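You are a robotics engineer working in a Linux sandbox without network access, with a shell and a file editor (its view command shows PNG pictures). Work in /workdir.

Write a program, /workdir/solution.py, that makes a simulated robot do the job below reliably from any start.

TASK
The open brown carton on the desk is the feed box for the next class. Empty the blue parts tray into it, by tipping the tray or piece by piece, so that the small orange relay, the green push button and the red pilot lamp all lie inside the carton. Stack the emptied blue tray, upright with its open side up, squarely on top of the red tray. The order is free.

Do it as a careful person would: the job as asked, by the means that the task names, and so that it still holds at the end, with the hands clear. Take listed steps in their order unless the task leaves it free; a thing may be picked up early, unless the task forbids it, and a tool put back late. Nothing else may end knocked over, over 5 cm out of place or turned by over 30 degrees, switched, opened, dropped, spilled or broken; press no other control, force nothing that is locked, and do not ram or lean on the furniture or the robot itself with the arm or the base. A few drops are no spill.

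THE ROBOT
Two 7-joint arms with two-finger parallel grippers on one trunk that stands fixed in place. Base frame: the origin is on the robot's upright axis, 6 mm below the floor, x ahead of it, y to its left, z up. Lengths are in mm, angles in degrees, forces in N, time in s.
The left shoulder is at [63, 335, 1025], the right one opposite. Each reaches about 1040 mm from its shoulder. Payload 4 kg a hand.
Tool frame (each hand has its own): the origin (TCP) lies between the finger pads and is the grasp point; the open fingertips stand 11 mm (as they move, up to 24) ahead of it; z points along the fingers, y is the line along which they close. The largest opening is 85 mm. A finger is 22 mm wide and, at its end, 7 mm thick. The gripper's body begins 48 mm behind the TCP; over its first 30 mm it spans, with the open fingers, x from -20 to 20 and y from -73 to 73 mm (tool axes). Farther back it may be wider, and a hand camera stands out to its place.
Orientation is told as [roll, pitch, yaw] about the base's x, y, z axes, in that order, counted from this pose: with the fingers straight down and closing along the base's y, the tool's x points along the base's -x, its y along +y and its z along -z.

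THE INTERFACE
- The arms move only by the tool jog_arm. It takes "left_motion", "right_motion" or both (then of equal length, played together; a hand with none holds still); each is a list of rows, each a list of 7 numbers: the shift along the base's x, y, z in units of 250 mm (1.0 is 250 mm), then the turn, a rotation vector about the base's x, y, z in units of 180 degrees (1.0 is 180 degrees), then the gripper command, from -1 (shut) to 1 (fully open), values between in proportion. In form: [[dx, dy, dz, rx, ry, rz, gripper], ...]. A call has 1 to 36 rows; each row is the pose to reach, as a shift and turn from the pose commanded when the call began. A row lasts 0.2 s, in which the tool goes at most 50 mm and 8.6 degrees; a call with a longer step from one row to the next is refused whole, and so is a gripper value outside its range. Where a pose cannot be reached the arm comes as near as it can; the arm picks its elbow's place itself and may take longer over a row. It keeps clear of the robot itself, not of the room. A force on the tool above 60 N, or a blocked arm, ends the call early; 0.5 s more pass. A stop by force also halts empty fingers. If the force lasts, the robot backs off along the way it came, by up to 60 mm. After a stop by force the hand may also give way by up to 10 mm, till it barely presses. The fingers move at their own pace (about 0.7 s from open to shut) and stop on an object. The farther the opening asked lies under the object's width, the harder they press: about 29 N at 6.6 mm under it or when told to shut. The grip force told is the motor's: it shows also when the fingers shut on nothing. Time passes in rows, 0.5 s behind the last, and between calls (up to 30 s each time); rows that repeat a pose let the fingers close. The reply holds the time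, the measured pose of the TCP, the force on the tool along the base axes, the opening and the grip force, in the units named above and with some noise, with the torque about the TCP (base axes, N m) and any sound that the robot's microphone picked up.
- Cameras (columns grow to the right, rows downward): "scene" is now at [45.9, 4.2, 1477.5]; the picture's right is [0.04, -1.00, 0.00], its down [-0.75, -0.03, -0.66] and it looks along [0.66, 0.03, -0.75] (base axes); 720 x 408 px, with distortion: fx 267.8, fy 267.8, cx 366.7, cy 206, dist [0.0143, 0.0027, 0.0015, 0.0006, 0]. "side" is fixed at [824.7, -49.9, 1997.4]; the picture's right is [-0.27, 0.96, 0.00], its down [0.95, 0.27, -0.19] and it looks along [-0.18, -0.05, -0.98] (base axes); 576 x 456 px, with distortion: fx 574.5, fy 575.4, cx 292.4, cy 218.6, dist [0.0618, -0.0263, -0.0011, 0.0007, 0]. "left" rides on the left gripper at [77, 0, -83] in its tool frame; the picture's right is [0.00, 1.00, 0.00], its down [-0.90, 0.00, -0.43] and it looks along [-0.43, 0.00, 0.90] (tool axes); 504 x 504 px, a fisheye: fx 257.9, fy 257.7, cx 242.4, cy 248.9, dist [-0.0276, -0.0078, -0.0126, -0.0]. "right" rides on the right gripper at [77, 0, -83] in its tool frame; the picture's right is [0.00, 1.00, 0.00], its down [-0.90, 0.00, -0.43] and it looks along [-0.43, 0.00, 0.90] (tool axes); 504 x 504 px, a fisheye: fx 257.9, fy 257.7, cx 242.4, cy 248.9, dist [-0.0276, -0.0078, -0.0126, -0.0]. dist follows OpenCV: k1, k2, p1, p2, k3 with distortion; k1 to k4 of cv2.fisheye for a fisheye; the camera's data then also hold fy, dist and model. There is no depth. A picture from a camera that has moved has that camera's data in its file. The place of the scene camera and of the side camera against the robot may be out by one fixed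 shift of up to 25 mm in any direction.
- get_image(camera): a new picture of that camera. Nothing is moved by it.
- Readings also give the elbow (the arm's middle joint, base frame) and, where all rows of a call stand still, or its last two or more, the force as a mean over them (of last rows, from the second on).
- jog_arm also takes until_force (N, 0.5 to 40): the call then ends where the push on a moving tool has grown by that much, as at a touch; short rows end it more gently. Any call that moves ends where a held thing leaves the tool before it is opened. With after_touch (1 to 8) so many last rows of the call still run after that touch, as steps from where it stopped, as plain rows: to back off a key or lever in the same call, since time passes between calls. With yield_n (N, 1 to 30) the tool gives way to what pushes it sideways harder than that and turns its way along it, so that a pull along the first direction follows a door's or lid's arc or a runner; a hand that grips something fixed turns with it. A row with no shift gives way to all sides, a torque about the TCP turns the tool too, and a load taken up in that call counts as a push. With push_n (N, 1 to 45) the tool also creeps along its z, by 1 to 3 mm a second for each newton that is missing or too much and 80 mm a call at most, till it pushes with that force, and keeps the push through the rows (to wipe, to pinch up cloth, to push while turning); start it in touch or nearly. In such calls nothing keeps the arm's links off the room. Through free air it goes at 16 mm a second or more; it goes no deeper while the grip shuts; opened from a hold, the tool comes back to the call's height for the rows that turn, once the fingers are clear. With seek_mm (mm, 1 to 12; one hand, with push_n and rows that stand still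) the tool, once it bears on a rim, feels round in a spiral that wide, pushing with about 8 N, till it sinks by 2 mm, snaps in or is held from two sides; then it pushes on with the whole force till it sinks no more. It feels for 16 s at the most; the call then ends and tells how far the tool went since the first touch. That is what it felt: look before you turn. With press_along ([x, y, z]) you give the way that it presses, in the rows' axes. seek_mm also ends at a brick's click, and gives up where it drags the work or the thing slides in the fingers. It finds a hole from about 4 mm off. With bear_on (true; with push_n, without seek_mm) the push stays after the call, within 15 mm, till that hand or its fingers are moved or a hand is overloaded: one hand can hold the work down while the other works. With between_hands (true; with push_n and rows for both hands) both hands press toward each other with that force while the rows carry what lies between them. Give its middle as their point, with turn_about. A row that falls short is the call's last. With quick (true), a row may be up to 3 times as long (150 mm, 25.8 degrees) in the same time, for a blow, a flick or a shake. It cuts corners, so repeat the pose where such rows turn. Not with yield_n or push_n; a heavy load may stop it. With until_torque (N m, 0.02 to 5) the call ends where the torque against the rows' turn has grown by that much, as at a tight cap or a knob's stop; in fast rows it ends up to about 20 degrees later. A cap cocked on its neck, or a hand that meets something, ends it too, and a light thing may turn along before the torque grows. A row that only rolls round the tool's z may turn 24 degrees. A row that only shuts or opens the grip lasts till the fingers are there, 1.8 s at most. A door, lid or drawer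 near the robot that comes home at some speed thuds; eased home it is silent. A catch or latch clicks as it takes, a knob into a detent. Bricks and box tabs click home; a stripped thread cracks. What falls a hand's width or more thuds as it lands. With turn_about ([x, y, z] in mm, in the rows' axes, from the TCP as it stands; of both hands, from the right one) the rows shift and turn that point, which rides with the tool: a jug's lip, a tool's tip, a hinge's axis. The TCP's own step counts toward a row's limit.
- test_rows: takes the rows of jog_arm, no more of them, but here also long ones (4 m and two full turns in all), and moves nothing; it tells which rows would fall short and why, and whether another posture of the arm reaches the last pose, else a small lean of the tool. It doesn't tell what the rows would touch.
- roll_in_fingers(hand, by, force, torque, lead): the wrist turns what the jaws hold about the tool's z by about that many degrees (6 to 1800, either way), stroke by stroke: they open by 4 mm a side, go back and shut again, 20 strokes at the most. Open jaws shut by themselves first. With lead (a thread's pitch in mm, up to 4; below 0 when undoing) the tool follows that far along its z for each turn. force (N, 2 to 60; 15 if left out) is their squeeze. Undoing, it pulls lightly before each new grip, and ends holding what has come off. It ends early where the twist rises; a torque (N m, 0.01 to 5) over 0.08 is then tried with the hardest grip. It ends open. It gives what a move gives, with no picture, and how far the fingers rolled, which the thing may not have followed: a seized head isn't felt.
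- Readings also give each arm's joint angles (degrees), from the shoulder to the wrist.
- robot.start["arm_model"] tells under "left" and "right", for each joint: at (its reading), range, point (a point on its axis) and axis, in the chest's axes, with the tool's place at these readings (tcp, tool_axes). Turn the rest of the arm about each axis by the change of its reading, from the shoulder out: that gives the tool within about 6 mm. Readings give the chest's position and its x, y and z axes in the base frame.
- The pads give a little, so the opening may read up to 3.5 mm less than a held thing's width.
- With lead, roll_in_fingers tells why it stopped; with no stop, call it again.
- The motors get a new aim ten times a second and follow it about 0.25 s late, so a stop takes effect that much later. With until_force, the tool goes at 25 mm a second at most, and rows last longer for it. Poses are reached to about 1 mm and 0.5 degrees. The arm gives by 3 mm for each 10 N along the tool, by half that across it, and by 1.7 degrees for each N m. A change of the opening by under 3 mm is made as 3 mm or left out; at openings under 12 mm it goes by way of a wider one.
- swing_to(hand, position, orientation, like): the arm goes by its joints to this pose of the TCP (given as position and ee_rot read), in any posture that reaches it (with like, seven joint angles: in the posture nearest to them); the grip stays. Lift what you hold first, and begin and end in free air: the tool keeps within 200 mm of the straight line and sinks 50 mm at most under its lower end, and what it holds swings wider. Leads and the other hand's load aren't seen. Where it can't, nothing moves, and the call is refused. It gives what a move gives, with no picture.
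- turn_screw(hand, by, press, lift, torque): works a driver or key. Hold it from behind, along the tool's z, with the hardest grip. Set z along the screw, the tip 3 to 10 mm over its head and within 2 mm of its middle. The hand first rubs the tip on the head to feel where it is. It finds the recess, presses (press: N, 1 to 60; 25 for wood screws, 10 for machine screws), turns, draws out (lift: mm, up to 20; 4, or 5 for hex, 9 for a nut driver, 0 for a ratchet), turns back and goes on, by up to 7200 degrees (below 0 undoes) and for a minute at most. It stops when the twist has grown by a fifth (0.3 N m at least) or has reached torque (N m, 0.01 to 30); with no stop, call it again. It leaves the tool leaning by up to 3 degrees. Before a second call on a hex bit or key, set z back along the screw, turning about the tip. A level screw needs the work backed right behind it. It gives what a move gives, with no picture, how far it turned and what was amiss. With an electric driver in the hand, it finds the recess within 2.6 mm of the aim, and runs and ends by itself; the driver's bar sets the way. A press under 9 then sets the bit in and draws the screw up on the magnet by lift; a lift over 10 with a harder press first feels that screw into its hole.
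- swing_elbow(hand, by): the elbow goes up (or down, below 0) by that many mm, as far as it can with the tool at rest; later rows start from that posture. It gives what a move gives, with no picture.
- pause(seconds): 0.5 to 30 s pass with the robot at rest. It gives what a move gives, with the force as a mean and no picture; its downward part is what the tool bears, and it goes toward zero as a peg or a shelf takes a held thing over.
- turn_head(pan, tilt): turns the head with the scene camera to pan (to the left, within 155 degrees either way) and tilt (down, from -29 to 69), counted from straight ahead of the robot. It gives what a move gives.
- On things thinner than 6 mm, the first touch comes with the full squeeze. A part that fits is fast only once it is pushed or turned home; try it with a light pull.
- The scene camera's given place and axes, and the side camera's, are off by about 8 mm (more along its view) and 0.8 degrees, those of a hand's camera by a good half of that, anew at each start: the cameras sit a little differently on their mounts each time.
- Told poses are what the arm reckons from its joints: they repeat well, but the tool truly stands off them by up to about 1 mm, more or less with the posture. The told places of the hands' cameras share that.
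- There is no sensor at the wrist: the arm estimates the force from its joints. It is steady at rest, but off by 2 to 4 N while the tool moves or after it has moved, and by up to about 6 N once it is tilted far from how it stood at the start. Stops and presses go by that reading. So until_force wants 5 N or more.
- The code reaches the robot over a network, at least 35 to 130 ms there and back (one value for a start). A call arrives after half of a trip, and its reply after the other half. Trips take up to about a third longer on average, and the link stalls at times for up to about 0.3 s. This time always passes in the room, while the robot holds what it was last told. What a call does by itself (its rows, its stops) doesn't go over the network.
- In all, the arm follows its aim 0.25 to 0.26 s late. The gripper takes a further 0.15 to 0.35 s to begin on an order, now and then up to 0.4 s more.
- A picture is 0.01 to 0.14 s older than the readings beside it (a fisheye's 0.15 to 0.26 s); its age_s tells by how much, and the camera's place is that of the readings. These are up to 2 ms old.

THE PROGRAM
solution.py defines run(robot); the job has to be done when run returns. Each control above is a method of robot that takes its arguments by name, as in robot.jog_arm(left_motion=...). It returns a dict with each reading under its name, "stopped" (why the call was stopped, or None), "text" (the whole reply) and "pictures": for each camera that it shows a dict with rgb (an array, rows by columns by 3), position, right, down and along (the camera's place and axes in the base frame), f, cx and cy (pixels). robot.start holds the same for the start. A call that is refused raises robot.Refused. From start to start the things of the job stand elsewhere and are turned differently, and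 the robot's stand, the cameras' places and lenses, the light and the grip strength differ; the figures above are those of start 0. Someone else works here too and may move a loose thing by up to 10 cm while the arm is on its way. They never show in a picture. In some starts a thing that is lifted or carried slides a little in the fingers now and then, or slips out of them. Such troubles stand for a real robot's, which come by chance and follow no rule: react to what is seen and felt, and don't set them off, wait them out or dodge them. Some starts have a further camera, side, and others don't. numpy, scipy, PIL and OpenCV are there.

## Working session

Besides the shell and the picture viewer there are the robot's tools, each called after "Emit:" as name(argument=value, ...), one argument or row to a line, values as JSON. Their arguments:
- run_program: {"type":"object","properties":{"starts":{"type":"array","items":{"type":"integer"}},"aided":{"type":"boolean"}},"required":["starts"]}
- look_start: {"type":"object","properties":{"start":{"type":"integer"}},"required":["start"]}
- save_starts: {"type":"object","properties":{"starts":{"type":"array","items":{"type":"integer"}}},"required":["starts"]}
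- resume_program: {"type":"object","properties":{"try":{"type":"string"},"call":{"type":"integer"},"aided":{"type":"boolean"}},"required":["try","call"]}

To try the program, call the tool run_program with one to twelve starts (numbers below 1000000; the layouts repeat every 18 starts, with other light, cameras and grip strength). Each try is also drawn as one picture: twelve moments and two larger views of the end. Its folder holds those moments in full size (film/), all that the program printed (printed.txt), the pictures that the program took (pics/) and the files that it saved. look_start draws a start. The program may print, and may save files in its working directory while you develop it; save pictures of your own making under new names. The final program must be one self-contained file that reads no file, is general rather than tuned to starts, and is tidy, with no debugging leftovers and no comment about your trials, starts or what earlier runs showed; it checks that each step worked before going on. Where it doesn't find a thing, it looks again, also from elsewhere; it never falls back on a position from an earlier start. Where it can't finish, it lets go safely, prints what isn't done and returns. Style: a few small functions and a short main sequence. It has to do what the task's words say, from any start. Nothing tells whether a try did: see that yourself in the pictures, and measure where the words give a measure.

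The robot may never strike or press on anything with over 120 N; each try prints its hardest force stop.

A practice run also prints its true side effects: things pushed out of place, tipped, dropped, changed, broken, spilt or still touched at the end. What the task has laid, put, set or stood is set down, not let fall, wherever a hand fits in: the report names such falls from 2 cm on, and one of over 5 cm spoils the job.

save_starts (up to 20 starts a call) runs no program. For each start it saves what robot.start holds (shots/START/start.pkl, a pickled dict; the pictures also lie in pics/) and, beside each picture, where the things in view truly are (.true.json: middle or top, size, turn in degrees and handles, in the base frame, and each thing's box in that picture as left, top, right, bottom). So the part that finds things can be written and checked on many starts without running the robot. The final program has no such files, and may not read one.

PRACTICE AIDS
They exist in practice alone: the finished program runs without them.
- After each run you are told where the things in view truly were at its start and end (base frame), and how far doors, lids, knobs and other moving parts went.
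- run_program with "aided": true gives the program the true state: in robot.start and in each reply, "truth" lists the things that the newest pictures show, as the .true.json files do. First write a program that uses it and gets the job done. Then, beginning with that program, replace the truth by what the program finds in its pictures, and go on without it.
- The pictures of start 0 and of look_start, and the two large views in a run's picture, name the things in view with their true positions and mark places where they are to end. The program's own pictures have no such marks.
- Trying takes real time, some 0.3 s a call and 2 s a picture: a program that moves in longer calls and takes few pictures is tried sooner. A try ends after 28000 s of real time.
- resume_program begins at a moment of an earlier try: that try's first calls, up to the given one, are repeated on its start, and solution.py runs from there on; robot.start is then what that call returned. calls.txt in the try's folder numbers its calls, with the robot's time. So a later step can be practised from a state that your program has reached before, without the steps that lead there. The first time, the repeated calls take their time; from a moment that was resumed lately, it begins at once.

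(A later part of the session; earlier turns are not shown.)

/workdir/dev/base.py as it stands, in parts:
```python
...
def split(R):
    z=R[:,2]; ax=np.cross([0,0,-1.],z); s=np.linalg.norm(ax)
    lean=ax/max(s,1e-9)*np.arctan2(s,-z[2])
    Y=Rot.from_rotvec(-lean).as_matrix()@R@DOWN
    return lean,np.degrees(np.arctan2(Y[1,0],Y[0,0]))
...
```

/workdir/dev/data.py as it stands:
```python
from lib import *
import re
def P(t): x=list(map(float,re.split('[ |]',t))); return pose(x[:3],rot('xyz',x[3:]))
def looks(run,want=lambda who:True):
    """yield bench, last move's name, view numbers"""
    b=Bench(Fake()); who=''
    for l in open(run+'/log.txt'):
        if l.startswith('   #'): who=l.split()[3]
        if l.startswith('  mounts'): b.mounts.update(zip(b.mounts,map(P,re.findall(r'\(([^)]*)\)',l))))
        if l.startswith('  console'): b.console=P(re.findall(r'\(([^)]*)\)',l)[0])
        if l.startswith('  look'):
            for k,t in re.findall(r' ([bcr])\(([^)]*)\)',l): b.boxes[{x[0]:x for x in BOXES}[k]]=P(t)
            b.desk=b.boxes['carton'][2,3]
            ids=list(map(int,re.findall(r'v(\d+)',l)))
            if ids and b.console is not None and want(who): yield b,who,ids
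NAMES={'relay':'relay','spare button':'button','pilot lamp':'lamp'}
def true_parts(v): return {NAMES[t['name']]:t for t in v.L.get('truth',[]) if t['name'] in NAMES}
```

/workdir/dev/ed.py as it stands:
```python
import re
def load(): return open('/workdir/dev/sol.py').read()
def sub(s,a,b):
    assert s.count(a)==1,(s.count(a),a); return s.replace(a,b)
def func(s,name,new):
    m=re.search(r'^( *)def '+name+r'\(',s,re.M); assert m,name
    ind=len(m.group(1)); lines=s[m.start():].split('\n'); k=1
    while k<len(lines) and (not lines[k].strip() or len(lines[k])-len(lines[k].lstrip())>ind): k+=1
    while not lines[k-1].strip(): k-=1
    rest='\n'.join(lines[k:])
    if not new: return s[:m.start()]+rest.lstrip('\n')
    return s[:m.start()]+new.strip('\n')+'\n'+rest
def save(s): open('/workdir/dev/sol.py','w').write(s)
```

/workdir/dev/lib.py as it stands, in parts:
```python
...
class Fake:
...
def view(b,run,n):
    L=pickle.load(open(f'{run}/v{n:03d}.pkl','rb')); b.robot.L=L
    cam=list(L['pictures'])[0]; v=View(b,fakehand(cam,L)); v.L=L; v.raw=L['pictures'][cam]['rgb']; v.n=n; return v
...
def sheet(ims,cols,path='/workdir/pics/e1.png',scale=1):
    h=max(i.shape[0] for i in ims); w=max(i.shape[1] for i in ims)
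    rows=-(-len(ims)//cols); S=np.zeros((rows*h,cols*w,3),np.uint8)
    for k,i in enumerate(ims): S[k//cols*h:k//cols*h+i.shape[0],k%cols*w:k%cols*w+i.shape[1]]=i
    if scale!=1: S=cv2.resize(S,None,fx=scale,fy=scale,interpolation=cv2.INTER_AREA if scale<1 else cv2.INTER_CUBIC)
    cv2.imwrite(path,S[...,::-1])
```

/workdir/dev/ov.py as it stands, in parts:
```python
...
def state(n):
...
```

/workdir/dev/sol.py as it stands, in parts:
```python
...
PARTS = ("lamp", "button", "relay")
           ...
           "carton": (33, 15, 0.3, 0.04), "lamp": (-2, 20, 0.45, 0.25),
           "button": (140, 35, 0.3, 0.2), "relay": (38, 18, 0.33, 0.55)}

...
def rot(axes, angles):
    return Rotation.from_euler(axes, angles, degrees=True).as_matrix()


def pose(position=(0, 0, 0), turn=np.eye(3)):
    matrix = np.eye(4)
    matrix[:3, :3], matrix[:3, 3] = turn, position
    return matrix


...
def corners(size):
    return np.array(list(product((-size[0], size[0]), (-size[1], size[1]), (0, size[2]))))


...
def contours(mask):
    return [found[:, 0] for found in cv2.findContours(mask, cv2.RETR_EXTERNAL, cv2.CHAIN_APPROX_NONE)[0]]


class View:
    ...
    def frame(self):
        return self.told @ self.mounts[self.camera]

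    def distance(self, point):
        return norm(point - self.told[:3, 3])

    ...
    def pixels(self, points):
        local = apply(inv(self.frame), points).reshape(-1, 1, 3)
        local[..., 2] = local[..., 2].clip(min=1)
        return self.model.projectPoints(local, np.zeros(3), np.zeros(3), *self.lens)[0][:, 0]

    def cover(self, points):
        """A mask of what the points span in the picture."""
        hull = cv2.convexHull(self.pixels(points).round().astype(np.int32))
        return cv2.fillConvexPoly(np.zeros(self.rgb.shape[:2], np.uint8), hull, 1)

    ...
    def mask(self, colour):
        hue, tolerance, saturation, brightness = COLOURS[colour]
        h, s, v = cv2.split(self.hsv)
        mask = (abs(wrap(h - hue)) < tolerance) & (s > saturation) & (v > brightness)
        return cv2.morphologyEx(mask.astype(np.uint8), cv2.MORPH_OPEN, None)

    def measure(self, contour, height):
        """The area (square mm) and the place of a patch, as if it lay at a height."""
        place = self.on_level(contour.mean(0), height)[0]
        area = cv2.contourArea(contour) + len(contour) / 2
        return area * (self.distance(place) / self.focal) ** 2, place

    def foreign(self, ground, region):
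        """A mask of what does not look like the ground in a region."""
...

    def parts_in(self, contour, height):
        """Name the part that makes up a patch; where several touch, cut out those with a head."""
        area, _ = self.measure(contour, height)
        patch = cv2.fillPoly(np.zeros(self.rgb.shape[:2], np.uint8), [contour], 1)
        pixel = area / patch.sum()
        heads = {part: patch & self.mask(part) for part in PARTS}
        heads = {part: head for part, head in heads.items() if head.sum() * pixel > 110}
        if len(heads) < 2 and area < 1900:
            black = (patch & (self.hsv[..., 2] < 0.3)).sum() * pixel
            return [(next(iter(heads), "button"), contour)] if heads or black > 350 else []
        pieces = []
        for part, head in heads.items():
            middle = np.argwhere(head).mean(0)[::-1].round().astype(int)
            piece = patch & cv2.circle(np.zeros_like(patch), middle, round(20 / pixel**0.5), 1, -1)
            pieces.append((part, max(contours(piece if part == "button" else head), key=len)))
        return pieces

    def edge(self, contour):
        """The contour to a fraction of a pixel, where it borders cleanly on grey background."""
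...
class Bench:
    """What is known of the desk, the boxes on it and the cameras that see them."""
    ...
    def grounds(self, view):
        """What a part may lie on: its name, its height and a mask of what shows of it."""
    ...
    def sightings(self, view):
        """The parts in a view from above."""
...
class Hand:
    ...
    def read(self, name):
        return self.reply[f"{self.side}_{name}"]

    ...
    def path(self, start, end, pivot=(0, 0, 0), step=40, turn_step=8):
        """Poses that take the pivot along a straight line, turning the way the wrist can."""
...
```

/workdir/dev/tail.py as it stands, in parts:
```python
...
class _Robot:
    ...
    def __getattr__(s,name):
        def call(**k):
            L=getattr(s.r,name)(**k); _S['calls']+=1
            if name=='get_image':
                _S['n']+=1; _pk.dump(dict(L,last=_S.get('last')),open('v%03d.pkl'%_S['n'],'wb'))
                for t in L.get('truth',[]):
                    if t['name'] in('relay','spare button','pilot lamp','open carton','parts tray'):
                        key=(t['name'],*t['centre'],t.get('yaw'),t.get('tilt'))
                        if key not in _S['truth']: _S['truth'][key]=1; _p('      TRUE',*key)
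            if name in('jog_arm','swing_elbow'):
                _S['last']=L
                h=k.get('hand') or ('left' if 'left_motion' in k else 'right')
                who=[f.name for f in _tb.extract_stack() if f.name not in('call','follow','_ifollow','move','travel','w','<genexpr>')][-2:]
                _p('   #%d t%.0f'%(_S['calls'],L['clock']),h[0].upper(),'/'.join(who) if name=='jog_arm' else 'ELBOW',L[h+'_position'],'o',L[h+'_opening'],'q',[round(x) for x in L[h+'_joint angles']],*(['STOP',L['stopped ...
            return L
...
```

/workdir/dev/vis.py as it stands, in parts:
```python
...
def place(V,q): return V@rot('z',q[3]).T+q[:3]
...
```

```bash
cd /workdir/runs; grep -nE 'find_part|pick|INJECT|look \[|TRUE (relay|spare|pilot)|STOP' 016_start21/log.txt | cut -c1-170 | head -70; cat ../dev/ov.py
```

```text
5:      TRUE relay 764.0 -55.0 829.0 -7.0 91
7:      TRUE spare button 774.0 32.0 839.0 -7.0 0
8:      TRUE pilot lamp 783.0 102.0 841.0 -7.0 0
11:  look [] None b(777.1 46.8 812.4|0.0 0.0 82.9) 1/1.00/0.00 c(760.5 -236.4 815.7|0.0 0.0 -24.1) 1/1.00/0.00 r(678.1 -535.0 812.3|0.0 -0.0 -31.1) 1/1.00/0.00
25:  look [] None b(774.2 32.9 814.1|-0.0 0.0 83.2) 1/1.00/0.00 c(762.4 -249.5 814.1|0.0 0.0 -23.9) 1/1.00/0.00 r(678.0 -547.0 814.1|-0.0 0.0 -31.1) 1/1.00/0.00
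30:  look [v10 v11] 1.71 b(775.0 33.0 814.1|0.0 0.0 83.2) 305/1.00/0.00 c(762.4 -250.3 814.1|-0.0 0.0 -24.3) 318/0.96/0.00 r(678.0 -547.0 814.1|-0.0 0.0 -31.1) 168/0.99/0
32:  look [v12 v13] 0.23 b(775.0 33.1 814.1|0.0 0.0 83.1) 308/1.00/0.00 c(762.3 -250.3 814.1|-0.0 0.0 -24.3) 275/0.97/0.00 r(678.0 -547.0 814.1|-0.0 0.0 -31.1) 167/0.99/0
33:find_part -> S(lamp blue tray [783.1 102.4] [34. 31.] 73) 1s
37:   #35 t88 L pick/approach [730.7, 103.6, 1078.7] o 53.2 q [29, 54, 26, 18, -8, 96, -60]
38:  look [v14 v15] 0.72 b(774.9 33.2 814.1|0.0 0.0 83.1) 297/1.00/0.00 c(762.0 -250.0 814.1|-0.0 0.0 -24.4) 212/1.00/0.00 r(678.0 -547.0 814.1|-0.0 0.0 -31.1) 164/0.99/0
40:  look [v16 v17] 0.62 b(775.4 33.5 814.1|-0.0 -0.0 83.1) 284/1.00/0.00 c(761.8 -250.0 814.1|-0.0 0.0 -24.4) 181/1.00/0.00 r(678.0 -547.0 814.1|-0.0 0.0 -31.1) 163/0.99
42:   #41 t100 L pick/feel [780.0, 101.1, 858.8] o 53.2 q [31, 64, 26, 38, -11, 66, -61]
43:   #42 t102 L pick/grip [780.3, 101.0, 859.1] o 29.1 q [31, 64, 26, 38, -11, 66, -61]
44:   #43 t105 L pick/withdraw [731.0, 104.0, 1078.8] o 28.8 q [29, 54, 26, 19, -9, 95, -60]
45:pick S(lamp blue tray [783.1 102.4] [34. 31.] 73) left (780.2 101.0 858.6|6.0 18.0 -136.6) 53.58 -> True 1s
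48:      TRUE pilot lamp 654.0 -206.0 1066.0 13.0 45
49:  look [v18 v19] 1.77 b(773.8 33.0 814.1|-0.0 0.0 83.1) 335/0.86/0.00 c(762.0 -249.7 814.1|-0.0 0.0 -24.0) 251/0.77/0.00 r(678.0 -547.0 814.1|-0.0 0.0 -31.1) 162/0.99/
51:      TRUE pilot lamp 736.0 -220.0 992.0 13.0 45
52:  look [v20 v21] 0.82 b(774.0 32.5 814.1|0.0 -0.0 83.2) 279/0.68/0.00 c(761.3 -249.8 814.1|0.0 0.0 -24.0) 237/0.74/0.00 r(678.0 -547.0 814.1|-0.0 0.0 -31.1) 163/0.99/0
54:      TRUE pilot lamp 793.0 -229.0 940.0 13.0 45
55:  look [v22 v23] 0.66 b(774.3 33.0 814.1|0.0 -0.0 83.2) 312/0.63/0.00 c(761.5 -249.8 814.1|-0.0 -0.0 -24.0) 252/0.74/0.00 r(678.0 -547.0 814.1|-0.0 0.0 -31.1) 165/0.99
60:      TRUE pilot lamp 843.0 -251.0 841.0 108.0 180
61:  look [v24 v25] 1.64 b(774.7 33.1 814.1|0.0 0.0 83.1) 310/1.00/0.00 c(762.3 -250.2 814.1|-0.0 0.0 -24.3) 316/0.95/0.00 r(678.0 -547.0 814.1|-0.0 0.0 -31.1) 167/0.99/0
62:find_part -> S(button blue tray [775.1  32.6] [33. 29.] 82) 0s
66:   #58 t131 L pick/approach [732.2, 45.4, 1079.2] o 52.9 q [26, 54, 11, 16, -5, 92, -14]
67:  look [v26 v27] 0.38 b(774.9 33.1 814.1|0.0 0.0 83.2) 311/1.00/0.00 c(762.2 -250.4 814.1|-0.0 0.0 -24.3) 317/0.96/0.00 r(678.0 -547.0 814.1|-0.0 0.0 -31.1) 170/0.99/0
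69:  look [v28 v29] 0.83 b(775.0 33.1 814.1|-0.0 0.0 83.3) 227/0.99/0.00 c(762.1 -250.3 814.1|-0.0 0.0 -24.6) 199/1.00/0.00 r(678.0 -547.0 814.1|-0.0 0.0 -31.1) 166/0.99/
71:   #64 t144 L pick/feel [771.8, 33.9, 843.8] o 52.9 q [28, 63, 11, 42, -6, 58, -14]
72:   #65 t146 L pick/grip [771.8, 33.9, 844.1] o 36.1 q [28, 63, 11, 42, -6, 58, -14]
73:   #66 t149 L pick/withdraw [731.9, 45.6, 1078.4] o 36.1 q [27, 53, 11, 19, -5, 91, -14]
74:pick S(button blue tray [775.1  32.6] [33. 29.] 82) left (771.6 33.1 844.1|0.0 18.0 172.2) 52.79 -> True 1s
76:INJECT 1
80:      TRUE relay 759.0 -53.0 829.0 -8.0 91
81:      TRUE spare button 791.0 -76.0 833.0 146.0 90
82:  look [v30 v31] 1.19 b(775.2 32.8 814.1|0.0 0.0 83.1) 310/0.99/0.00 c(762.5 -250.4 814.1|-0.0 0.0 -24.3) 319/0.94/0.00 r(678.0 -547.0 814.1|-0.0 0.0 -31.1) 167/0.99/0
84:  look [v32 v33] 0.49 b(774.8 32.7 814.1|0.0 0.0 83.1) 304/0.99/0.00 c(762.5 -250.1 814.1|-0.0 0.0 -24.3) 297/0.95/0.00 r(678.0 -547.0 814.1|-0.0 0.0 -31.1) 165/0.99/0
85:find_part -> S(relay blue tray [759.6 -59.5] [30. 21.] 4) 1s
89:   #76 t167 L pick/approach [720.7, -1.5, 1079.2] o 50.1 q [13, 60, -4, 13, -30, 94, -114]
90:  look [v34 v35] 0.94 b(774.2 33.1 814.1|-0.0 0.0 83.1) 296/1.00/0.00 c(762.1 -249.6 814.1|-0.0 0.0 -24.1) 271/0.99/0.00 r(677.8 -546.7 814.1|0.0 0.0 -30.9) 226/0.99/0
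92:  look [v36 v37] 0.00 b(774.2 33.1 814.1|-0.0 0.0 83.1) 94/0.97/0.00 c(762.1 -249.6 814.1|-0.0 0.0 -24.1) 162/1.00/0.00 r(677.8 -546.7 814.1|0.0 0.0 -30.9) 170/0.99/0.
94:   #82 t180 L pick/feel [760.0, -41.5, 859.4] o 50.1 q [15, 72, -2, 27, -34, 70, -101] STOP stopped in row 11 (left hand): the force on the tool changed by as much as 
95:   #84 t185 L pick/withdraw [724.4, 7.3, 1079.3] o 50.1 q [12, 60, -2, 12, -33, 95, -114]
96:pick S(relay blue tray [759.6 -59.5] [30. 21.] 4) left (758.9 -51.0 844.9|0.0 -36.0 -85.5) 49.58 -> False 1s
98:      TRUE relay 759.0 -55.0 829.0 -8.0 91
99:      TRUE spare button 792.0 -80.0 833.0 107.0 90
101:  look [v38 v39] 3.22 b(775.4 30.2 814.1|0.0 0.0 83.1) 299/0.98/0.00 c(762.6 -250.5 814.1|-0.0 0.0 -24.3) 309/0.96/0.00 r(677.8 -546.7 814.1|0.0 0.0 -30.9) 170/0.99/0
103:  look [v40 v41] 1.23 b(775.3 30.1 814.1|0.0 0.0 83.2) 313/0.98/0.00 c(762.9 -250.2 814.1|-0.0 0.0 -24.2) 295/0.95/0.00 r(678.3 -547.3 814.1|0.0 0.0 -31.1) 187/0.97/0
105:  look [v42 v43] 0.71 b(775.6 30.2 814.1|0.0 0.0 83.0) 292/0.98/0.00 c(762.8 -250.5 814.1|-0.0 -0.0 -24.4) 270/0.98/0.00 r(678.3 -547.3 814.1|0.0 0.0 -31.1) 170/0.99/
107:  look [v44 v45] 1.05 b(774.8 30.3 814.1|0.0 0.0 83.1) 317/0.98/0.00 c(762.7 -250.1 814.1|-0.0 0.0 -24.2) 362/0.93/0.00 r(677.9 -547.3 814.1|0.0 -0.0 -31.2) 198/0.97/
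108:find_part -> None 2s
110:  look [v46 v47] 0.53 b(774.9 30.0 814.1|0.0 0.0 83.1) 336/0.99/0.00 c(762.6 -250.0 814.1|-0.0 0.0 -24.2) 318/0.97/0.00 r(677.6 -547.5 814.1|0.0 -0.0 -31.2) 272/0.99/
112:  look [v48 v49] 1.20 b(774.8 30.2 814.1|0.0 0.0 83.2) 374/0.99/0.00 c(762.5 -249.7 814.1|0.0 0.0 -23.9) 321/0.99/0.00 r(677.7 -547.2 814.1|0.0 0.0 -31.1) 296/0.99/0.
114:  look [v50 v51] 1.66 b(774.9 30.0 814.1|0.0 0.0 83.2) 317/1.00/0.00 c(762.9 -250.2 814.1|-0.0 0.0 -24.2) 310/0.95/0.00 r(677.8 -547.5 814.1|0.0 -0.0 -31.3) 246/0.98/
116:  look [v52 v53] 1.85 b(775.2 30.2 814.1|0.0 0.0 83.1) 317/0.98/0.00 c(763.1 -250.2 814.1|-0.0 0.0 -24.1) 316/1.00/0.00 r(678.6 -547.6 814.1|0.0 -0.0 -30.9) 211/1.00/
118:  look [v54 v55] 1.03 b(775.8 30.4 814.1|0.0 0.0 83.2) 298/0.99/0.00 c(762.7 -250.4 814.1|-0.0 0.0 -24.4) 321/0.94/0.00 r(678.6 -547.6 814.1|0.0 -0.0 -30.9) 169/0.99/
122:  look [v56 v57] 1.90 b(775.5 30.8 814.1|0.0 -0.0 83.5) 284/0.98/0.00 c(763.5 -250.3 814.1|0.0 0.0 -24.5) 243/0.97/0.00 r(678.5 -546.5 814.1|0.0 -0.0 -31.2) 287/0.99/
124:  look [v58 v59] 2.45 b(774.7 30.4 814.1|0.0 -0.0 83.3) 265/0.97/0.00 c(762.1 -249.5 814.1|-0.0 0.0 -24.1) 233/0.95/0.00 r(678.0 -547.1 814.1|0.0 -0.0 -31.3) 290/1.00
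128:  look [v60 v61] 2.45 b(775.9 31.5 814.1|-0.0 0.0 83.0) 364/1.00/0.00 c(763.4 -250.2 814.1|-0.0 -0.0 -24.3) 209/1.00/0.00 r(678.0 -547.1 814.1|0.0 -0.0 -31.3) 166/0.9
130:  look [v62 v63] 0.83 b(775.8 30.8 814.1|0.0 0.0 82.9) 306/0.98/0.00 c(763.2 -250.4 814.1|-0.0 -0.0 -24.3) 230/0.99/0.00 r(678.0 -547.1 814.1|0.0 -0.0 -31.3) 169/0.99
134:  look [v64 v65] 1.95 b(775.8 30.8 814.1|0.0 0.0 82.9) 228/1.00/0.00 c(763.1 -249.4 814.1|-0.0 0.0 -24.0) 301/0.90/0.05 r(678.0 -547.9 814.1|0.0 -0.0 -31.2) 256/1.00/
136:  look [v66 v67] 1.93 b(775.8 30.8 814.1|0.0 0.0 82.9) 231/1.00/0.00 c(763.1 -249.4 814.1|-0.0 0.0 -24.0) 157/0.99/0.00 r(679.1 -546.8 814.1|-0.0 -0.0 -31.1) 234/1.00
139:  look [v68 v69] 3.39 b(775.8 30.8 814.1|0.0 0.0 82.9) 229/1.00/0.00 c(762.8 -249.3 814.1|-0.0 -0.0 -24.0) 194/0.99/0.00 r(677.7 -548.6 814.1|0.0 -0.0 -31.5) 278/0.97
141:  look [v70 v71] 1.89 b(775.8 30.8 814.1|0.0 0.0 82.9) 231/0.99/0.00 c(762.8 -249.3 814.1|-0.0 -0.0 -24.0) 157/1.00/0.00 r(677.7 -547.3 814.1|-0.0 -0.0 -31.3) 218/1.0
142:find_part -> None 5s
145:  look [v72 v73] 1.81 b(776.0 30.3 814.1|0.0 0.0 83.4) 352/0.99/0.00 c(762.4 -249.4 814.1|-0.0 0.0 -24.2) 308/0.88/0.00 r(677.8 -546.7 814.1|0.0 0.0 -31.0) 235/1.00/0
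149:  look [v74 v75] 1.76 b(774.9 30.3 814.1|0.0 0.0 83.1) 378/0.99/0.00 c(762.6 -249.6 814.1|-0.0 0.0 -24.1) 319/0.97/0.00 r(677.8 -547.3 814.1|0.0 0.0 -31.1) 302/1.00/0
151:  look [v76 v77] 1.00 b(774.9 29.9 814.1|0.0 0.0 83.1) 360/1.00/0.00 c(762.8 -250.2 814.1|-0.0 0.0 -24.2) 318/0.95/0.00 r(677.7 -547.6 814.1|0.0 -0.0 -31.3) 260/0.98/
153:  look [v78 v79] 0.69 b(775.0 30.2 814.1|0.0 0.0 83.2) 346/1.00/0.00 c(762.7 -249.9 814.1|-0.0 0.0 -24.1) 316/0.97/0.00 r(678.1 -547.7 814.1|0.0 0.0 -31.2) 276/0.99/0
155:  look [v80 v81] 0.63 b(775.3 30.1 814.1|0.0 0.0 83.1) 309/0.99/0.00 c(762.7 -250.2 814.1|-0.0 0.0 -24.2) 360/0.92/0.00 r(678.1 -547.4 814.1|0.0 -0.0 -31.2) 185/0.98/
157:  look [v82 v83] 1.60 b(774.6 30.1 814.1|0.0 0.0 83.2) 371/0.99/0.00 c(762.4 -249.6 814.1|0.0 0.0 -23.9) 331/0.98/0.00 r(677.8 -547.1 814.1|0.0 0.0 -31.1) 300/0.99/0.
# overlay outlines for logged looks:  ov.py rundir cols n...
from lib import *
import re
run='/workdir/runs/'+sys.argv[1]; cols=int(sys.argv[2]); b=Bench(Fake())
log=open(run+'/log.txt').read().split('\n')
def P(t): x=list(map(float,re.split('[ |]',t))); return pose(x[:3],rot('xyz',x[3:]))
def state(n):
    for l in log:
        if l.startswith('  mounts'): b.mounts.update(zip(b.mounts,map(P,re.findall(r'\(([^)]*)\)',l))))
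        if l.startswith('  console'): b.console=P(re.findall(r'\(([^)]*)\)',l)[0])
        if l.startswith('  look'):
            for k,t in re.findall(r' ([bcr])\(([^)]*)\)',l): b.boxes[{x[0]:x for x in BOXES}[k]]=P(t)
            b.desk=b.boxes['carton'][2,3]
            ids=list(map(int,re.findall(r'v(\d+)',l)))
            if ids and max(ids)>=n: return
if __name__=='__main__':
  ims=[]
  for n in map(int,sys.argv[3:]):
    state(n); v=view(b,run,n); im=v.raw.copy()
    if not os.environ.get('RAW'):
      for name in BOXES:
        for _,r in b.outlines(name,[v]):
            e=misfit(name,b.boxes[name],[(v,r)])
            for p,x in zip(v.pixels(apply(v.frame,r*100)),e): cv2.circle(im,p.round().astype(int),1,(0,255,0) if abs(x)<2 else (255,0,255) if x>0 else (255,255,0),-1)
    if v.camera=='scene': im=im[:,108:612].copy()
    cv2.putText(im,str(n),(5,22),0,0.7,(255,255,0),2); ims.append(im[:420])
  sheet(ims,cols,scale=float(os.environ.get('S',1)))
```

```bash
cd /workdir/dev; cat > ovp.py <<'E'
# part overlay: ovp.py rundir cols x,y,z n...
import sys
pt=sys.argv.pop(3)
from ov import *
ims=[]; W=int(os.environ.get('W',360)); p=np.array(eval(pt),float)
for n in map(int,sys.argv[3:]):
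    state(n); v=view(b,run,n)
    c=v.pixels(p)[0]; rad=float(os.environ.get('R',80))*v.focal/v.distance(p); k=W/(2*rad)
    M=np.array([[k,0,W/2-k*c[0]],[0,k,W/2-k*c[1]]]); im=cv2.warpAffine(v.raw,M,(W,W),flags=cv2.INTER_CUBIC)
    T=lambda q:(np.c_[q,np.ones(len(q))]@M.T).round().astype(np.int32)
    for g,fl,reg in b.grounds(v):
        for ct in contours(reg): cv2.polylines(im,[T(ct)],True,(255,255,255),1)
        for ct in contours(v.foreign(g,reg)):
            cv2.polylines(im,[T(ct)],True,(255,0,255),1); a,pl=v.measure(ct,fl+18)
            if a>100 and norm((pl-p)[:2])<100: print(n,g,round(a),pl.round(),[(x,len(y)) for x,y in v.parts_in(ct,fl+18)])
    for s in b.sightings(v): cv2.polylines(im,[T(v.pixels(s.outline))],True,(0,255,0),1); print('   ',s.part,s.ground,s.place.round(),np.round(s.sizes),round(s.angle))
    cv2.putText(im,str(n),(5,22),0,0.7,(255,255,0),2); ims.append(im)
sheet(ims,cols)
E
python ovp.py 016_start21 3 775,-65,830 31 33 39 41 43 45
```

```text
31 blue tray 2444 [778. -67. 836.] [('relay', 41)]
33 blue tray 2544 [778. -67. 836.] [('relay', 61)]
    relay blue tray [760. -60. 836.] [30. 21.] 5
39 blue tray 2459 [778. -70. 836.] [('relay', 43)]
41 blue tray 2527 [779. -70. 836.] [('relay', 27)]
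43 blue tray 2351 [779. -71. 836.] [('relay', 71)]
    relay blue tray [762. -58. 836.] [31. 26.] 84
45 blue tray 2480 [779. -69. 836.] []
```

View /workdir/pics/e1.png

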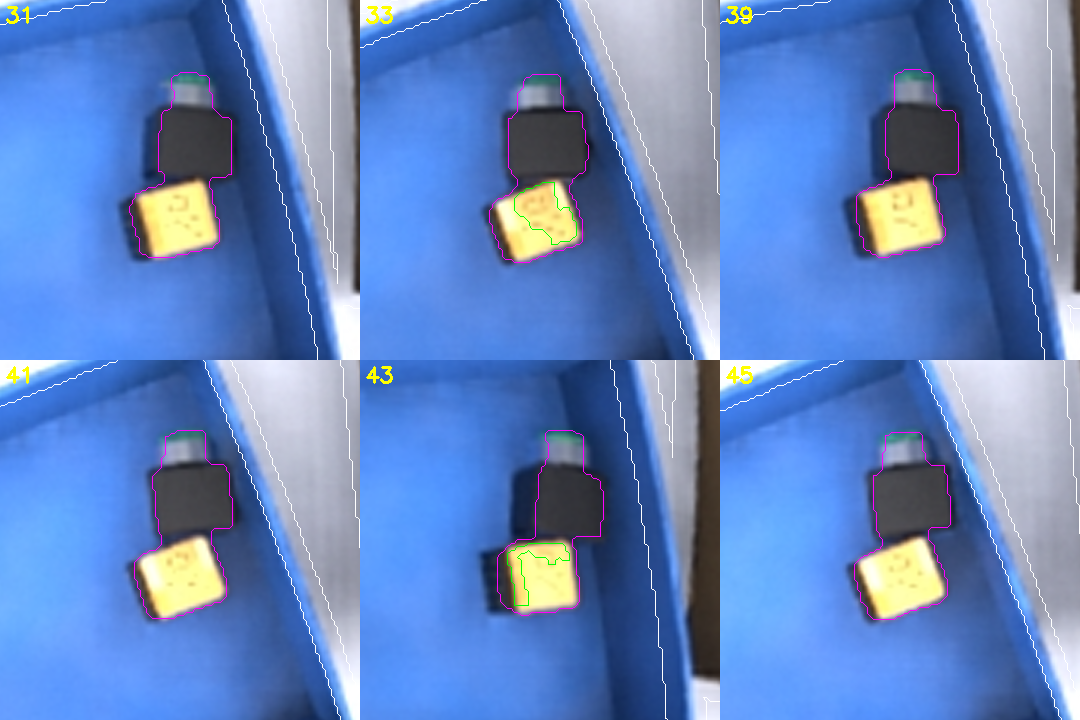

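```bash
cd /workdir/dev; cat sp3.py; cat > hsvr.py <<'E'
import sys,re,glob
from lib import *
rows=[]
for run in sorted(glob.glob('/workdir/runs/0*')):
    if not os.path.exists(run+'/log.txt'): continue
    log=open(run+'/log.txt').read().split('\n'); b=Bench(Fake()); out=[]
    def P(t): x=list(map(float,re.split('[ |]',t))); return pose(x[:3],rot('xyz',x[3:]))
    prev=''
    for l in log:
        if l.startswith('  mounts'): b.mounts.update(zip(b.mounts,map(P,re.findall(r'\(([^)]*)\)',l))))
        if l.startswith('   #') and 'ELBOW' not in l: prev=l
        if l.startswith('  look [v') and 'gaze' in prev:
            n=max(map(int,re.findall(r'v(\d+)',l))); v=view(b,run,n)
            for t in v.L.get('truth',[]):
                if t['name']=='relay' and norm(np.array(t['centre'][:2])-v.frame[:2,3])<130 and any(u['name']=='parts tray' and norm(np.subtract(u['centre'],t['centre'])[:2])<125 for u in v.L['truth']):
                    m=v.cover(np.array(t['centre'])+corners((6,6,8)))>0
                    out.append(np.median(v.hsv[m],axis=0))
    if out: out=np.array(out); print(run[-11:],len(out),out.min(0).round(2),out.max(0).round(2))
E
python hsvr.py
```

```text
from data import *
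import time
E=[];bad=[]
for run in sorted(sum([glob.glob('/workdir/runs/'+g) for g in sys.argv[1:]],[])):
  for b,who,ids in looks(run,lambda w:w.startswith('gaze')):
    v=view(b,run,ids[-1]); T=true_parts(v); S=b.sightings(v); msg=[]
    inc=lambda t:(abs(apply(inv(b.boxes['carton']),t['centre'])[:2])<(110,80)).all() and t['centre'][2]<b.desk+100
    for s in S:
        t=T.get(s.part); d=norm(s.place[:2]-t['centre'][:2]) if t else 999
        if d>(30 if s.ground=='carton' else 12): msg.append(('FALSE',s.part,s.ground,s.place.round().tolist(),np.round(s.sizes).tolist()))
        elif norm((v.frame[:3,3]-s.place)[:2])<40 and s.ground!='carton': E.append((PARTS.index(s.part),d,*sorted(s.sizes),(s.angle-t['yaw']+45)%90-45 if t['tilt']<5 or s.part=='relay' else 0))
    for p,t in T.items():
        if p not in [s.part for s in S] and not inc(t) and norm((v.frame[:3,3]-t['centre'])[:2])<130: msg.append(('MISS',p,t['centre']))
    if msg: print(os.path.basename(run),ids[-1],*msg)
E=np.array(E)
for k,p in enumerate(PARTS): e=E[E[:,0]==k,1:]; print(p,len(e),np.median(e,0).round(1),abs(e).max(0).round(1))
/009_start0 8 [39.41  0.46  1.09] [50.33  0.55  1.13]
/010_start0 4 [39.9   0.5   1.08] [46.65  0.55  1.13]
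/010_start1 4 [39.17  0.55  1.1 ] [39.52  0.55  1.14]
/010_start2 4 [39.6   0.51  1.15] [41.88  0.53  1.18]
011_start10 4 [39.04  0.51  1.12] [43.2   0.55  1.15]
/011_start3 4 [39.94  0.46  1.13] [48.06  0.52  1.19]
/011_start4 6 [42.08  0.48  1.03] [47.96  0.52  1.06]
/011_start5 4 [39.09  0.52  1.07] [42.6   0.55  1.13]
/011_start6 3 [40.41  0.52  1.15] [40.62  0.53  1.17]
/011_start7 3 [39.33  0.52  1.1 ] [43.83  0.56  1.17]
/011_start8 5 [38.9   0.51  1.06] [43.23  0.55  1.08]
/011_start9 4 [39.33  0.51  1.14] [42.45  0.55  1.16]
012_start11 4 [40.36  0.52  1.09] [40.8   0.52  1.14]
012_start12 4 [39.5   0.52  1.1 ] [40.52  0.54  1.14]
012_start13 4 [39.03  0.52  1.1 ] [40.73  0.55  1.11]
/012_start3 4 [43.57  0.46  1.14] [47.82  0.5   1.18]
/012_start6 8 [37.7   0.52  0.93] [40.98  0.58  1.17]
/012_start7 4 [39.18  0.53  1.1 ] [42.95  0.55  1.18]
013_start11 4 [39.68  0.51  1.11] [42.42  0.53  1.14]
013_start14 4 [38.85  0.54  1.11] [39.41  0.56  1.13]
013_start15 4 [39.7   0.52  1.1 ] [40.38  0.53  1.14]
013_start16 4 [38.53  0.54  1.11] [39.45  0.56  1.15]
013_start17 4 [39.5   0.51  1.08] [42.72  0.55  1.15]
/013_start2 4 [39.14  0.52  1.08] [41.06  0.55  1.18]
/013_start3 4 [44.37  0.46  1.18] [48.12  0.5   1.18]
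/013_start7 4 [39.52  0.53  1.12] [42.38  0.56  1.17]
014_start11 4 [39.18  0.51  1.08] [41.29  0.55  1.15]
014_start16 4 [38.62  0.55  1.12] [39.22  0.56  1.16]
014_start17 4 [39.52  0.53  1.08] [40.84  0.55  1.11]
/014_start2 4 [39.39  0.52  1.12] [40.81  0.54  1.18]
015_start17 15 [38.84  0.38  1.07] [52.45  0.56  1.18]
015_start19 4 [39.69  0.5   1.09] [44.4   0.54  1.13]
015_start20 4 [39.09  0.53  1.07] [40.17  0.55  1.1 ]
015_start24 4 [39.12  0.54  1.11] [39.4   0.55  1.15]
015_start28 4 [38.69  0.54  1.11] [40.11  0.56  1.15]
016_start19 4 [39.8   0.53  1.11] [40.05  0.54  1.14]
016_start21 23 [49.22  0.3   1.11] [60.49  0.47  1.24]
016_start35 4 [40.84  0.51  1.09] [41.89  0.53  1.15]
```

```bash
cd /workdir/dev; cat data.py; ls ../shots | wc -l; python - <<'E'
import pickle,glob,numpy as np
R=[]
for d in sorted(glob.glob('/workdir/shots/*'),key=lambda d:int(d.split('/')[-1])):
    S=pickle.load(open(d+'/start.pkl','rb')); row=[int(d.split('/')[-1])]
    for c in ('scene','left','right'):
        rgb=S['pictures'][c]['rgb'].astype(float)
        g=rgb[(rgb.min(2)>0.72*rgb.max(2))&(rgb.max(2)>60)]
        row+= [round(np.percentile(g.mean(1),90)), round(100*(g.max(1)>=252).mean())]
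    R.append(row)
print(' | '.join(' '.join(map(str,r)) for r in R))
E
```

```text
from lib import *
import re
def P(t): x=list(map(float,re.split('[ |]',t))); return pose(x[:3],rot('xyz',x[3:]))
def looks(run,want=lambda who:True):
    """yield bench, last move's name, view numbers"""
    b=Bench(Fake()); who=''
    for l in open(run+'/log.txt'):
        if l.startswith('   #'): who=l.split()[3]
        if l.startswith('  mounts'): b.mounts.update(zip(b.mounts,map(P,re.findall(r'\(([^)]*)\)',l))))
        if l.startswith('  console'): b.console=P(re.findall(r'\(([^)]*)\)',l)[0])
        if l.startswith('  look'):
            for k,t in re.findall(r' ([bcr])\(([^)]*)\)',l): b.boxes[{x[0]:x for x in BOXES}[k]]=P(t)
            b.desk=b.boxes['carton'][2,3]
            ids=list(map(int,re.findall(r'v(\d+)',l)))
            if ids and b.console is not None and want(who): yield b,who,ids
NAMES={'relay':'relay','spare button':'button','pilot lamp':'lamp'}
def true_parts(v): return {NAMES[t['name']]:t for t in v.L.get('truth',[]) if t['name'] in NAMES}
36
0 228 3 246 10 241 8 | 1 249 15 201 0 244 7 | 2 238 10 239 15 239 11 | 3 235 1 242 16 240 13 | 4 238 7 247 9 243 18 | 5 242 10 240 7 246 22 | 6 225 3 240 10 199 0 | 7 217 0 217 0 231 1 | 8 226 0 231 1 223 0 | 9 223 0 216 0 240 6 | 10 215 0 251 39 218 0 | 11 191 0 228 2 230 3 | 12 233 4 226 2 239 9 | 13 207 0 198 0 185 0 | 14 232 3 207 0 225 1 | 15 220 0 239 12 220 0 | 16 232 2 205 0 196 0 | 17 224 1 219 0 255 40 | 18 221 1 228 1 224 0 | 19 212 0 228 0 227 4 | 20 224 1 216 0 222 0 | 21 228 0 255 46 222 1 | 22 225 5 230 5 238 10 | 23 229 1 215 0 238 7 | 24 228 5 226 1 192 0 | 25 220 2 207 0 206 0 | 26 233 5 236 5 230 0 | 27 218 0 232 1 252 31 | 28 228 1 236 6 210 0 | 29 245 24 244 29 243 12 | 30 245 10 229 4 214 0 | 31 216 0 236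 4 244 13 | 32 215 0 220 0 221 0 | 33 231 2 231 2 223 2 | 34 235 9 226 2 241 10 | 35 233 2 220 0 234 5
```

```bash
cd /workdir/dev; python - <<'E'
from ed import *
s=load()
s=sub(s,'"relay": (38, 18, 0.33, 0.55)}','"relay": (46, 26, 0.2, 0.6)}')
s=func(s,'parts_in','''
    def parts_in(self, contour, height):
        """Name the part that makes up a patch, or cut the patch up where several parts touch."""
        area, _ = self.measure(contour, height)
        patch = cv2.fillPoly(np.zeros(self.rgb.shape[:2], np.uint8), [contour], 1)
        pixel = area / patch.sum()
        heads = {part: patch & self.mask(part) for part in PARTS}
        heads = {part: head for part, head in heads.items() if head.sum() * pixel > 110}
        if len(heads) < 2 and area < 1900:
            black = (patch & (self.hsv[..., 2] < 0.35)).sum() * pixel
            return [(next(iter(heads), "button"), contour)] if heads or black > 350 else []
        pieces = []
        for part in heads.keys() - {"button"}:
            pieces.append((part, max(contours(heads[part]), key=len)))
            patch &= 1 - cv2.dilate(heads[part], None)
        rest = cv2.morphologyEx(patch, cv2.MORPH_OPEN, None, iterations=round(6 / pixel**0.5))
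        return pieces + [("button", piece) for piece in contours(rest)]
''')
save(s)
E
cat > sp4.py <<'E'
from data import *
import lib
G=float(os.environ.get('G',1))
_ld=pickle.load
def ld(f):
    L=_ld(f)
    for p in L['pictures'].values(): p['rgb']=(p['rgb']*G).clip(0,255).astype(np.uint8)
    return L
lib.pickle.load=ld
exec(open('sp3.py').read())
E
python ovp.py 016_start21 3 775,-65,830 31 33 39 41 43 45; (G=1 python sp4.py '01[1-4]*' > /tmp/g1 &  G=1.35 python sp4.py '01[1-4]*' >/tmp/g2 & G=0.7 python sp4.py '01[1-4]*' > /tmp/g3 & wait); for f in /tmp/g?; do echo $f; wc -l $f; tail -22 $f | cut -c1-200; done
```

```text
31 blue tray 2444 [778. -67. 836.] [('relay', 74), ('button', 97)]
    relay blue tray [760. -56. 836.] [32. 28.] 82
    button blue tray [795. -79. 836.] [34. 46.] 67
33 blue tray 2544 [778. -67. 836.] [('relay', 74), ('button', 101)]
    relay blue tray [760. -55. 836.] [32. 29.] 81
    button blue tray [795. -78. 836.] [34. 46.] 63
39 blue tray 2459 [778. -70. 836.] [('relay', 74), ('button', 97)]
    relay blue tray [761. -58. 836.] [32. 28.] 82
    button blue tray [795. -83. 836.] [34. 47.] 67
41 blue tray 2527 [779. -70. 836.] [('relay', 75), ('button', 102)]
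    relay blue tray [761. -58. 836.] [33. 28.] 81
    button blue tray [795. -82. 836.] [34. 47.] 62
43 blue tray 2351 [779. -71. 836.] [('relay', 66), ('button', 90)]
    relay blue tray [761. -59. 836.] [32. 28.] 82
    button blue tray [795. -84. 836.] [35. 49.] 72
45 blue tray 2480 [779. -69. 836.] [('relay', 77), ('button', 103)]
    relay blue tray [760. -57. 836.] [32. 28.] 82
    button blue tray [794. -81. 836.] [34. 47.] 62
/tmp/g1
4 /tmp/g1
011_start9 43 ('FALSE', 'button', 'carton', [646.0, 9.0, 825.0], [18.0, 27.0])
lamp 14 [ 0.8 32.3 33.   0.1] [ 1.7 32.9 33.7 35.2]
button 43 [ 0.9 28.9 32.7 -0.1] [ 4.  37.  50.1 13.9]
relay 13 [ 2.  32.2 38.1  0.2] [ 3.6 33.5 39.6  1.4]
/tmp/g2
3 /tmp/g2
lamp 14 [ 0.8 32.3 33.   0.1] [ 1.7 32.9 33.7 35.1]
button 43 [ 1.1 28.6 32.2 -0.1] [ 3.7 36.5 48.6 16.9]
relay 13 [ 2.  31.9 37.8  0.3] [ 3.5 33.3 39.2  1.6]
/tmp/g3
4 /tmp/g3
011_start9 43 ('FALSE', 'button', 'carton', [647.0, 10.0, 825.0], [18.0, 29.0])
lamp 14 [ 0.8 32.3 33.   0.1] [ 1.7 32.9 33.7 35.2]
button 43 [ 0.9 28.8 32.7 -0.1] [ 4.  36.8 50.1 13.7]
relay 13 [ 2.  32.  38.   0.2] [ 3.5 33.5 39.6  1.6]
```

View /workdir/pics/e1.png

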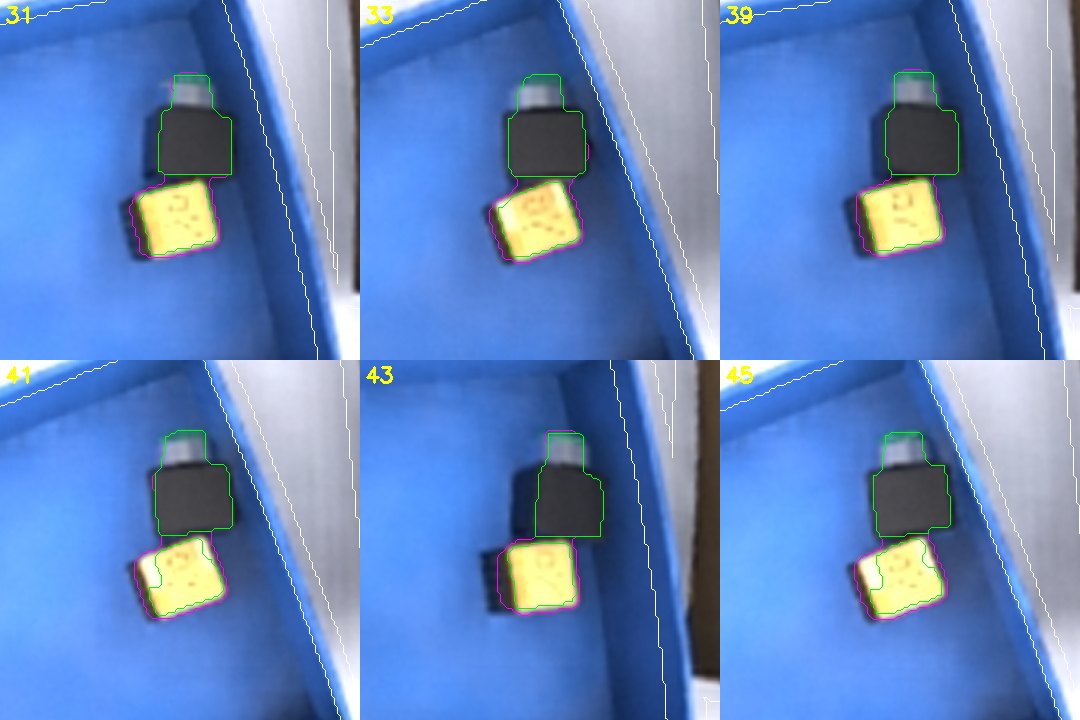

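```bash
cd /workdir/dev; cat replay.py; nproc; (G=1 python sp4.py '01[56]*' > /tmp/g1 &  G=1.2 python sp4.py '01[56]*' >/tmp/g2 & wait); for f in /tmp/g1 /tmp/g2; do echo $f; wc -l $f; tail -32 $f | cut -c1-200; done
```

```text
# replay the logged looks: replay.py glob [verbose]
from lib import *
import re
def P(t): x=list(map(float,re.split('[ |]',t))); return pose(x[:3],rot('xyz',x[3:]))
def truth(vs,name,near):
    c=[t for v in vs for t in v.L.get('truth',[]) if t['name']==('open carton' if name=='carton' else 'parts tray')]
    h=98 if name=='carton' else 35
    c=[pose(np.array(t['centre'])-h*UP,rot('z',t['yaw'])) for t in c if (t.get('tilt') or 0)<4]
    c=[T for T in c if norm((T-near)[:3,3])<40]
    return c[-1] if c else None
E={}; bad=[]
for run in sorted(sum((glob.glob('/workdir/runs/'+g) for g in sys.argv[1].split(',')),[])):
    b=Bench(Fake()); n=0
    for l in open(run+'/log.txt'):
        if 'blocked' in l: break
        if l.startswith('  mounts'): b.mounts.update(zip(b.mounts,map(P,re.findall(r'\(([^)]*)\)',l))))
        if not l.startswith('  look'): continue
        logged={{x[0]:x for x in BOXES}[k]:P(t) for k,t in re.findall(r' ([bcr])\(([^)]*)\)',l)}
        ids=list(map(int,re.findall(r'v(\d+)',l)))
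        if not ids: b.boxes=dict(logged); b.desk=logged['carton'][2,3]; continue
        n+=1
        if ids[0]<50 and n%3: continue
        vs=[view(b,run,k) for k in ids]; B=logged['blue tray']
        held=B[2,2]<0.9999999 or min(abs(B[2,3]-b.desk),abs(B[2,3]-b.desk-70))>0.3
        b.hands[0].load=np.eye(4) if held else None
        if held or apart(B,b.boxes['blue tray'])>12 and B[2,3]>b.desk+30: b.boxes['blue tray']=B
        for name in BOXES:
            ok=b.track(name,vs); T=truth(vs,name,logged[name])
            if T is None: continue
            e=norm((T-b.boxes[name])[:2,3]); a=abs(wrap(2*(bearing(T[:3,0])-bearing(b.boxes[name][:3,0])))/2)
            E.setdefault(name+' held'*int(held and name[0]=='b'),[]).append((e,a,ok))
            if e>5 or a>2.5: bad.append('%s v%d %s %.0f %.1f'%(run[-11:],ids[0],name[0],e,a))
for k,v in E.items(): v=np.array(v); print(k,len(v),'pos',np.percentile(v[:,0],(50,90,99,100)).round(1),'ang',np.percentile(v[:,1],(50,90,99,100)).round(1),'seen %.2f'%v[:,2].mean())
print(len(bad),'; '.join(bad[:14]))
2
/tmp/g1
0 /tmp/g1
/tmp/g2
0 /tmp/g2Traceback (most recent call last):
  File "/workdir/dev/sp4.py", line 10, in <module>
    exec(open('sp3.py').read())
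    ~~~~^^^^^^^^^^^^^^^^^^^^^^^
  File "<string>", line 16, in <module>
IndexError: too many indices for array: array is 1-dimensional, but 2 were indexed
Traceback (most recent call last):
  File "/workdir/dev/sp4.py", line 10, in <module>
    exec(open('sp3.py').read())
    ~~~~^^^^^^^^^^^^^^^^^^^^^^^
  File "<string>", line 16, in <module>
IndexError: too many indices for array: array is 1-dimensional, but 2 were indexed
```

```bash
cd /workdir/dev; sed -i "s/w.startswith('gaze')/'gaze' in w/" sp3.py; (G=1 python sp4.py '01[3-6]*' > /tmp/g1 &  G=1.25 python sp4.py '01[3-6]*' >/tmp/g2 & wait); for f in /tmp/g1 /tmp/g2; do echo $f; wc -l $f; tail -32 $f | cut -c1-200; done
```

```text
/tmp/g1
27 /tmp/g1
015_start17 161 ('FALSE', 'button', 'carton', [725.0, -160.0, 830.0], [18.0, 24.0])
015_start17 175 ('FALSE', 'button', 'desk', [719.0, -211.0, 826.0], [24.0, 54.0])
015_start17 244 ('FALSE', 'button', 'desk', [723.0, -217.0, 826.0], [51.0, 20.0])
015_start19 31 ('MISS', 'lamp', [720.0, 28.0, 824.0])
015_start19 43 ('FALSE', 'relay', 'carton', [772.0, -72.0, 832.0], [45.0, 69.0])
015_start19 45 ('MISS', 'lamp', [720.0, 28.0, 824.0])
015_start19 55 ('MISS', 'lamp', [720.0, 28.0, 824.0])
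015_start19 63 ('MISS', 'lamp', [720.0, 28.0, 824.0])
015_start19 71 ('MISS', 'lamp', [720.0, 28.0, 824.0])
015_start19 79 ('FALSE', 'button', 'desk', [707.0, 42.0, 828.0], [29.0, 46.0]) ('MISS', 'lamp', [720.0, 28.0, 824.0])
015_start19 87 ('MISS', 'lamp', [720.0, 28.0, 824.0])
015_start19 95 ('MISS', 'lamp', [720.0, 28.0, 824.0])
015_start19 103 ('MISS', 'lamp', [720.0, 28.0, 824.0])
015_start19 111 ('MISS', 'lamp', [720.0, 28.0, 824.0])
015_start19 119 ('MISS', 'lamp', [720.0, 28.0, 824.0])
015_start19 127 ('FALSE', 'button', 'desk', [709.0, 37.0, 828.0], [18.0, 36.0]) ('FALSE', 'button', 'desk', [756.0, 25.0, 828.0], [25.0, 19.0]) ('MISS', 'lamp', [720.0, 28.0, 824.0])
015_start19 135 ('MISS', 'lamp', [720.0, 28.0, 824.0])
015_start19 143 ('FALSE', 'button', 'desk', [761.0, 24.0, 828.0], [25.0, 33.0]) ('MISS', 'lamp', [720.0, 28.0, 824.0])
015_start19 151 ('FALSE', 'button', 'desk', [762.0, 23.0, 828.0], [26.0, 33.0]) ('MISS', 'lamp', [720.0, 28.0, 824.0])
015_start19 159 ('MISS', 'lamp', [720.0, 27.0, 824.0])
015_start19 167 ('MISS', 'lamp', [720.0, 27.0, 824.0])
015_start20 107 ('FALSE', 'button', 'carton', [663.0, 146.0, 823.0], [28.0, 23.0]) ('FALSE', 'button', 'carton', [628.0, 18.0, 823.0], [28.0, 25.0])
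015_start28 75 ('FALSE', 'button', 'carton', [550.0, -188.0, 838.0], [32.0, 29.0])
016_start21 59 ('FALSE', 'button', 'carton', [845.0, -250.0, 836.0], [30.0, 28.0])
lamp 30 [ 1.2 32.  33.6  0. ] [ 7.7 34.3 47.6 39.4]
button 95 [ 2.1 29.5 45.   0. ] [ 6.4 41.2 50.6 13.3]
relay 30 [ 2.7 31.7 38.1 -0.3] [ 5.3 33.4 39.8  3.4]
/tmp/g2
25 /tmp/g2
015_start17 55 ('MISS', 'button', [732.0, 375.0, 828.0])
015_start17 159 ('FALSE', 'relay', 'carton', [692.0, -35.0, 830.0], [44.0, 20.0])
015_start17 161 ('FALSE', 'button', 'carton', [725.0, -160.0, 830.0], [18.0, 24.0])
015_start17 238 ('FALSE', 'button', 'carton', [724.0, -161.0, 830.0], [17.0, 27.0]) ('FALSE', 'button', 'desk', [718.0, -210.0, 826.0], [35.0, 47.0])
015_start19 43 ('FALSE', 'relay', 'carton', [772.0, -72.0, 832.0], [45.0, 69.0])
015_start19 45 ('FALSE', 'lamp', 'desk', [714.0, 43.0, 828.0], [41.0, 67.0])
015_start19 95 ('MISS', 'lamp', [720.0, 28.0, 824.0])
015_start19 111 ('MISS', 'lamp', [720.0, 28.0, 824.0])
015_start19 135 ('MISS', 'lamp', [720.0, 28.0, 824.0])
015_start19 143 ('MISS', 'lamp', [720.0, 28.0, 824.0])
015_start19 151 ('MISS', 'lamp', [720.0, 28.0, 824.0])
015_start19 159 ('MISS', 'lamp', [720.0, 27.0, 824.0])
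015_start19 167 ('MISS', 'lamp', [720.0, 27.0, 824.0])
015_start20 115 ('FALSE', 'button', 'carton', [626.0, -13.0, 823.0], [54.0, 45.0])
015_start28 75 ('FALSE', 'button', 'carton', [548.0, -188.0, 838.0], [32.0, 24.0])
016_start21 49 ('FALSE', 'relay', 'blue tray', [761.0, -69.0, 836.0], [27.0, 18.0])
016_start21 53 ('FALSE', 'button', 'blue tray', [751.0, -61.0, 836.0], [21.0, 18.0]) ('MISS', 'relay', [759.0, -55.0, 829.0])
016_start21 59 ('FALSE', 'button', 'carton', [845.0, -250.0, 836.0], [31.0, 30.0])
016_start21 83 ('MISS', 'relay', [759.0, -55.0, 829.0])
016_start21 91 ('FALSE', 'button', 'blue tray', [800.0, 24.0, 836.0], [59.0, 37.0])
016_start21 111 ('FALSE', 'relay', 'blue tray', [762.0, -69.0, 836.0], [26.0, 20.0])
016_start35 121 ('MISS', 'button', [787.0, 248.0, 823.0])
lamp 31 [ 1.3 32.  33.6  0. ] [ 5.9 33.5 47.6 39.4]
button 94 [ 2.2 29.1 39.9  0. ] [ 6.4 38.2 50.6  8.7]
relay 30 [ 2.9 31.6 37.8 -0.4] [ 7.6 33.4 39.8 22.9]
```

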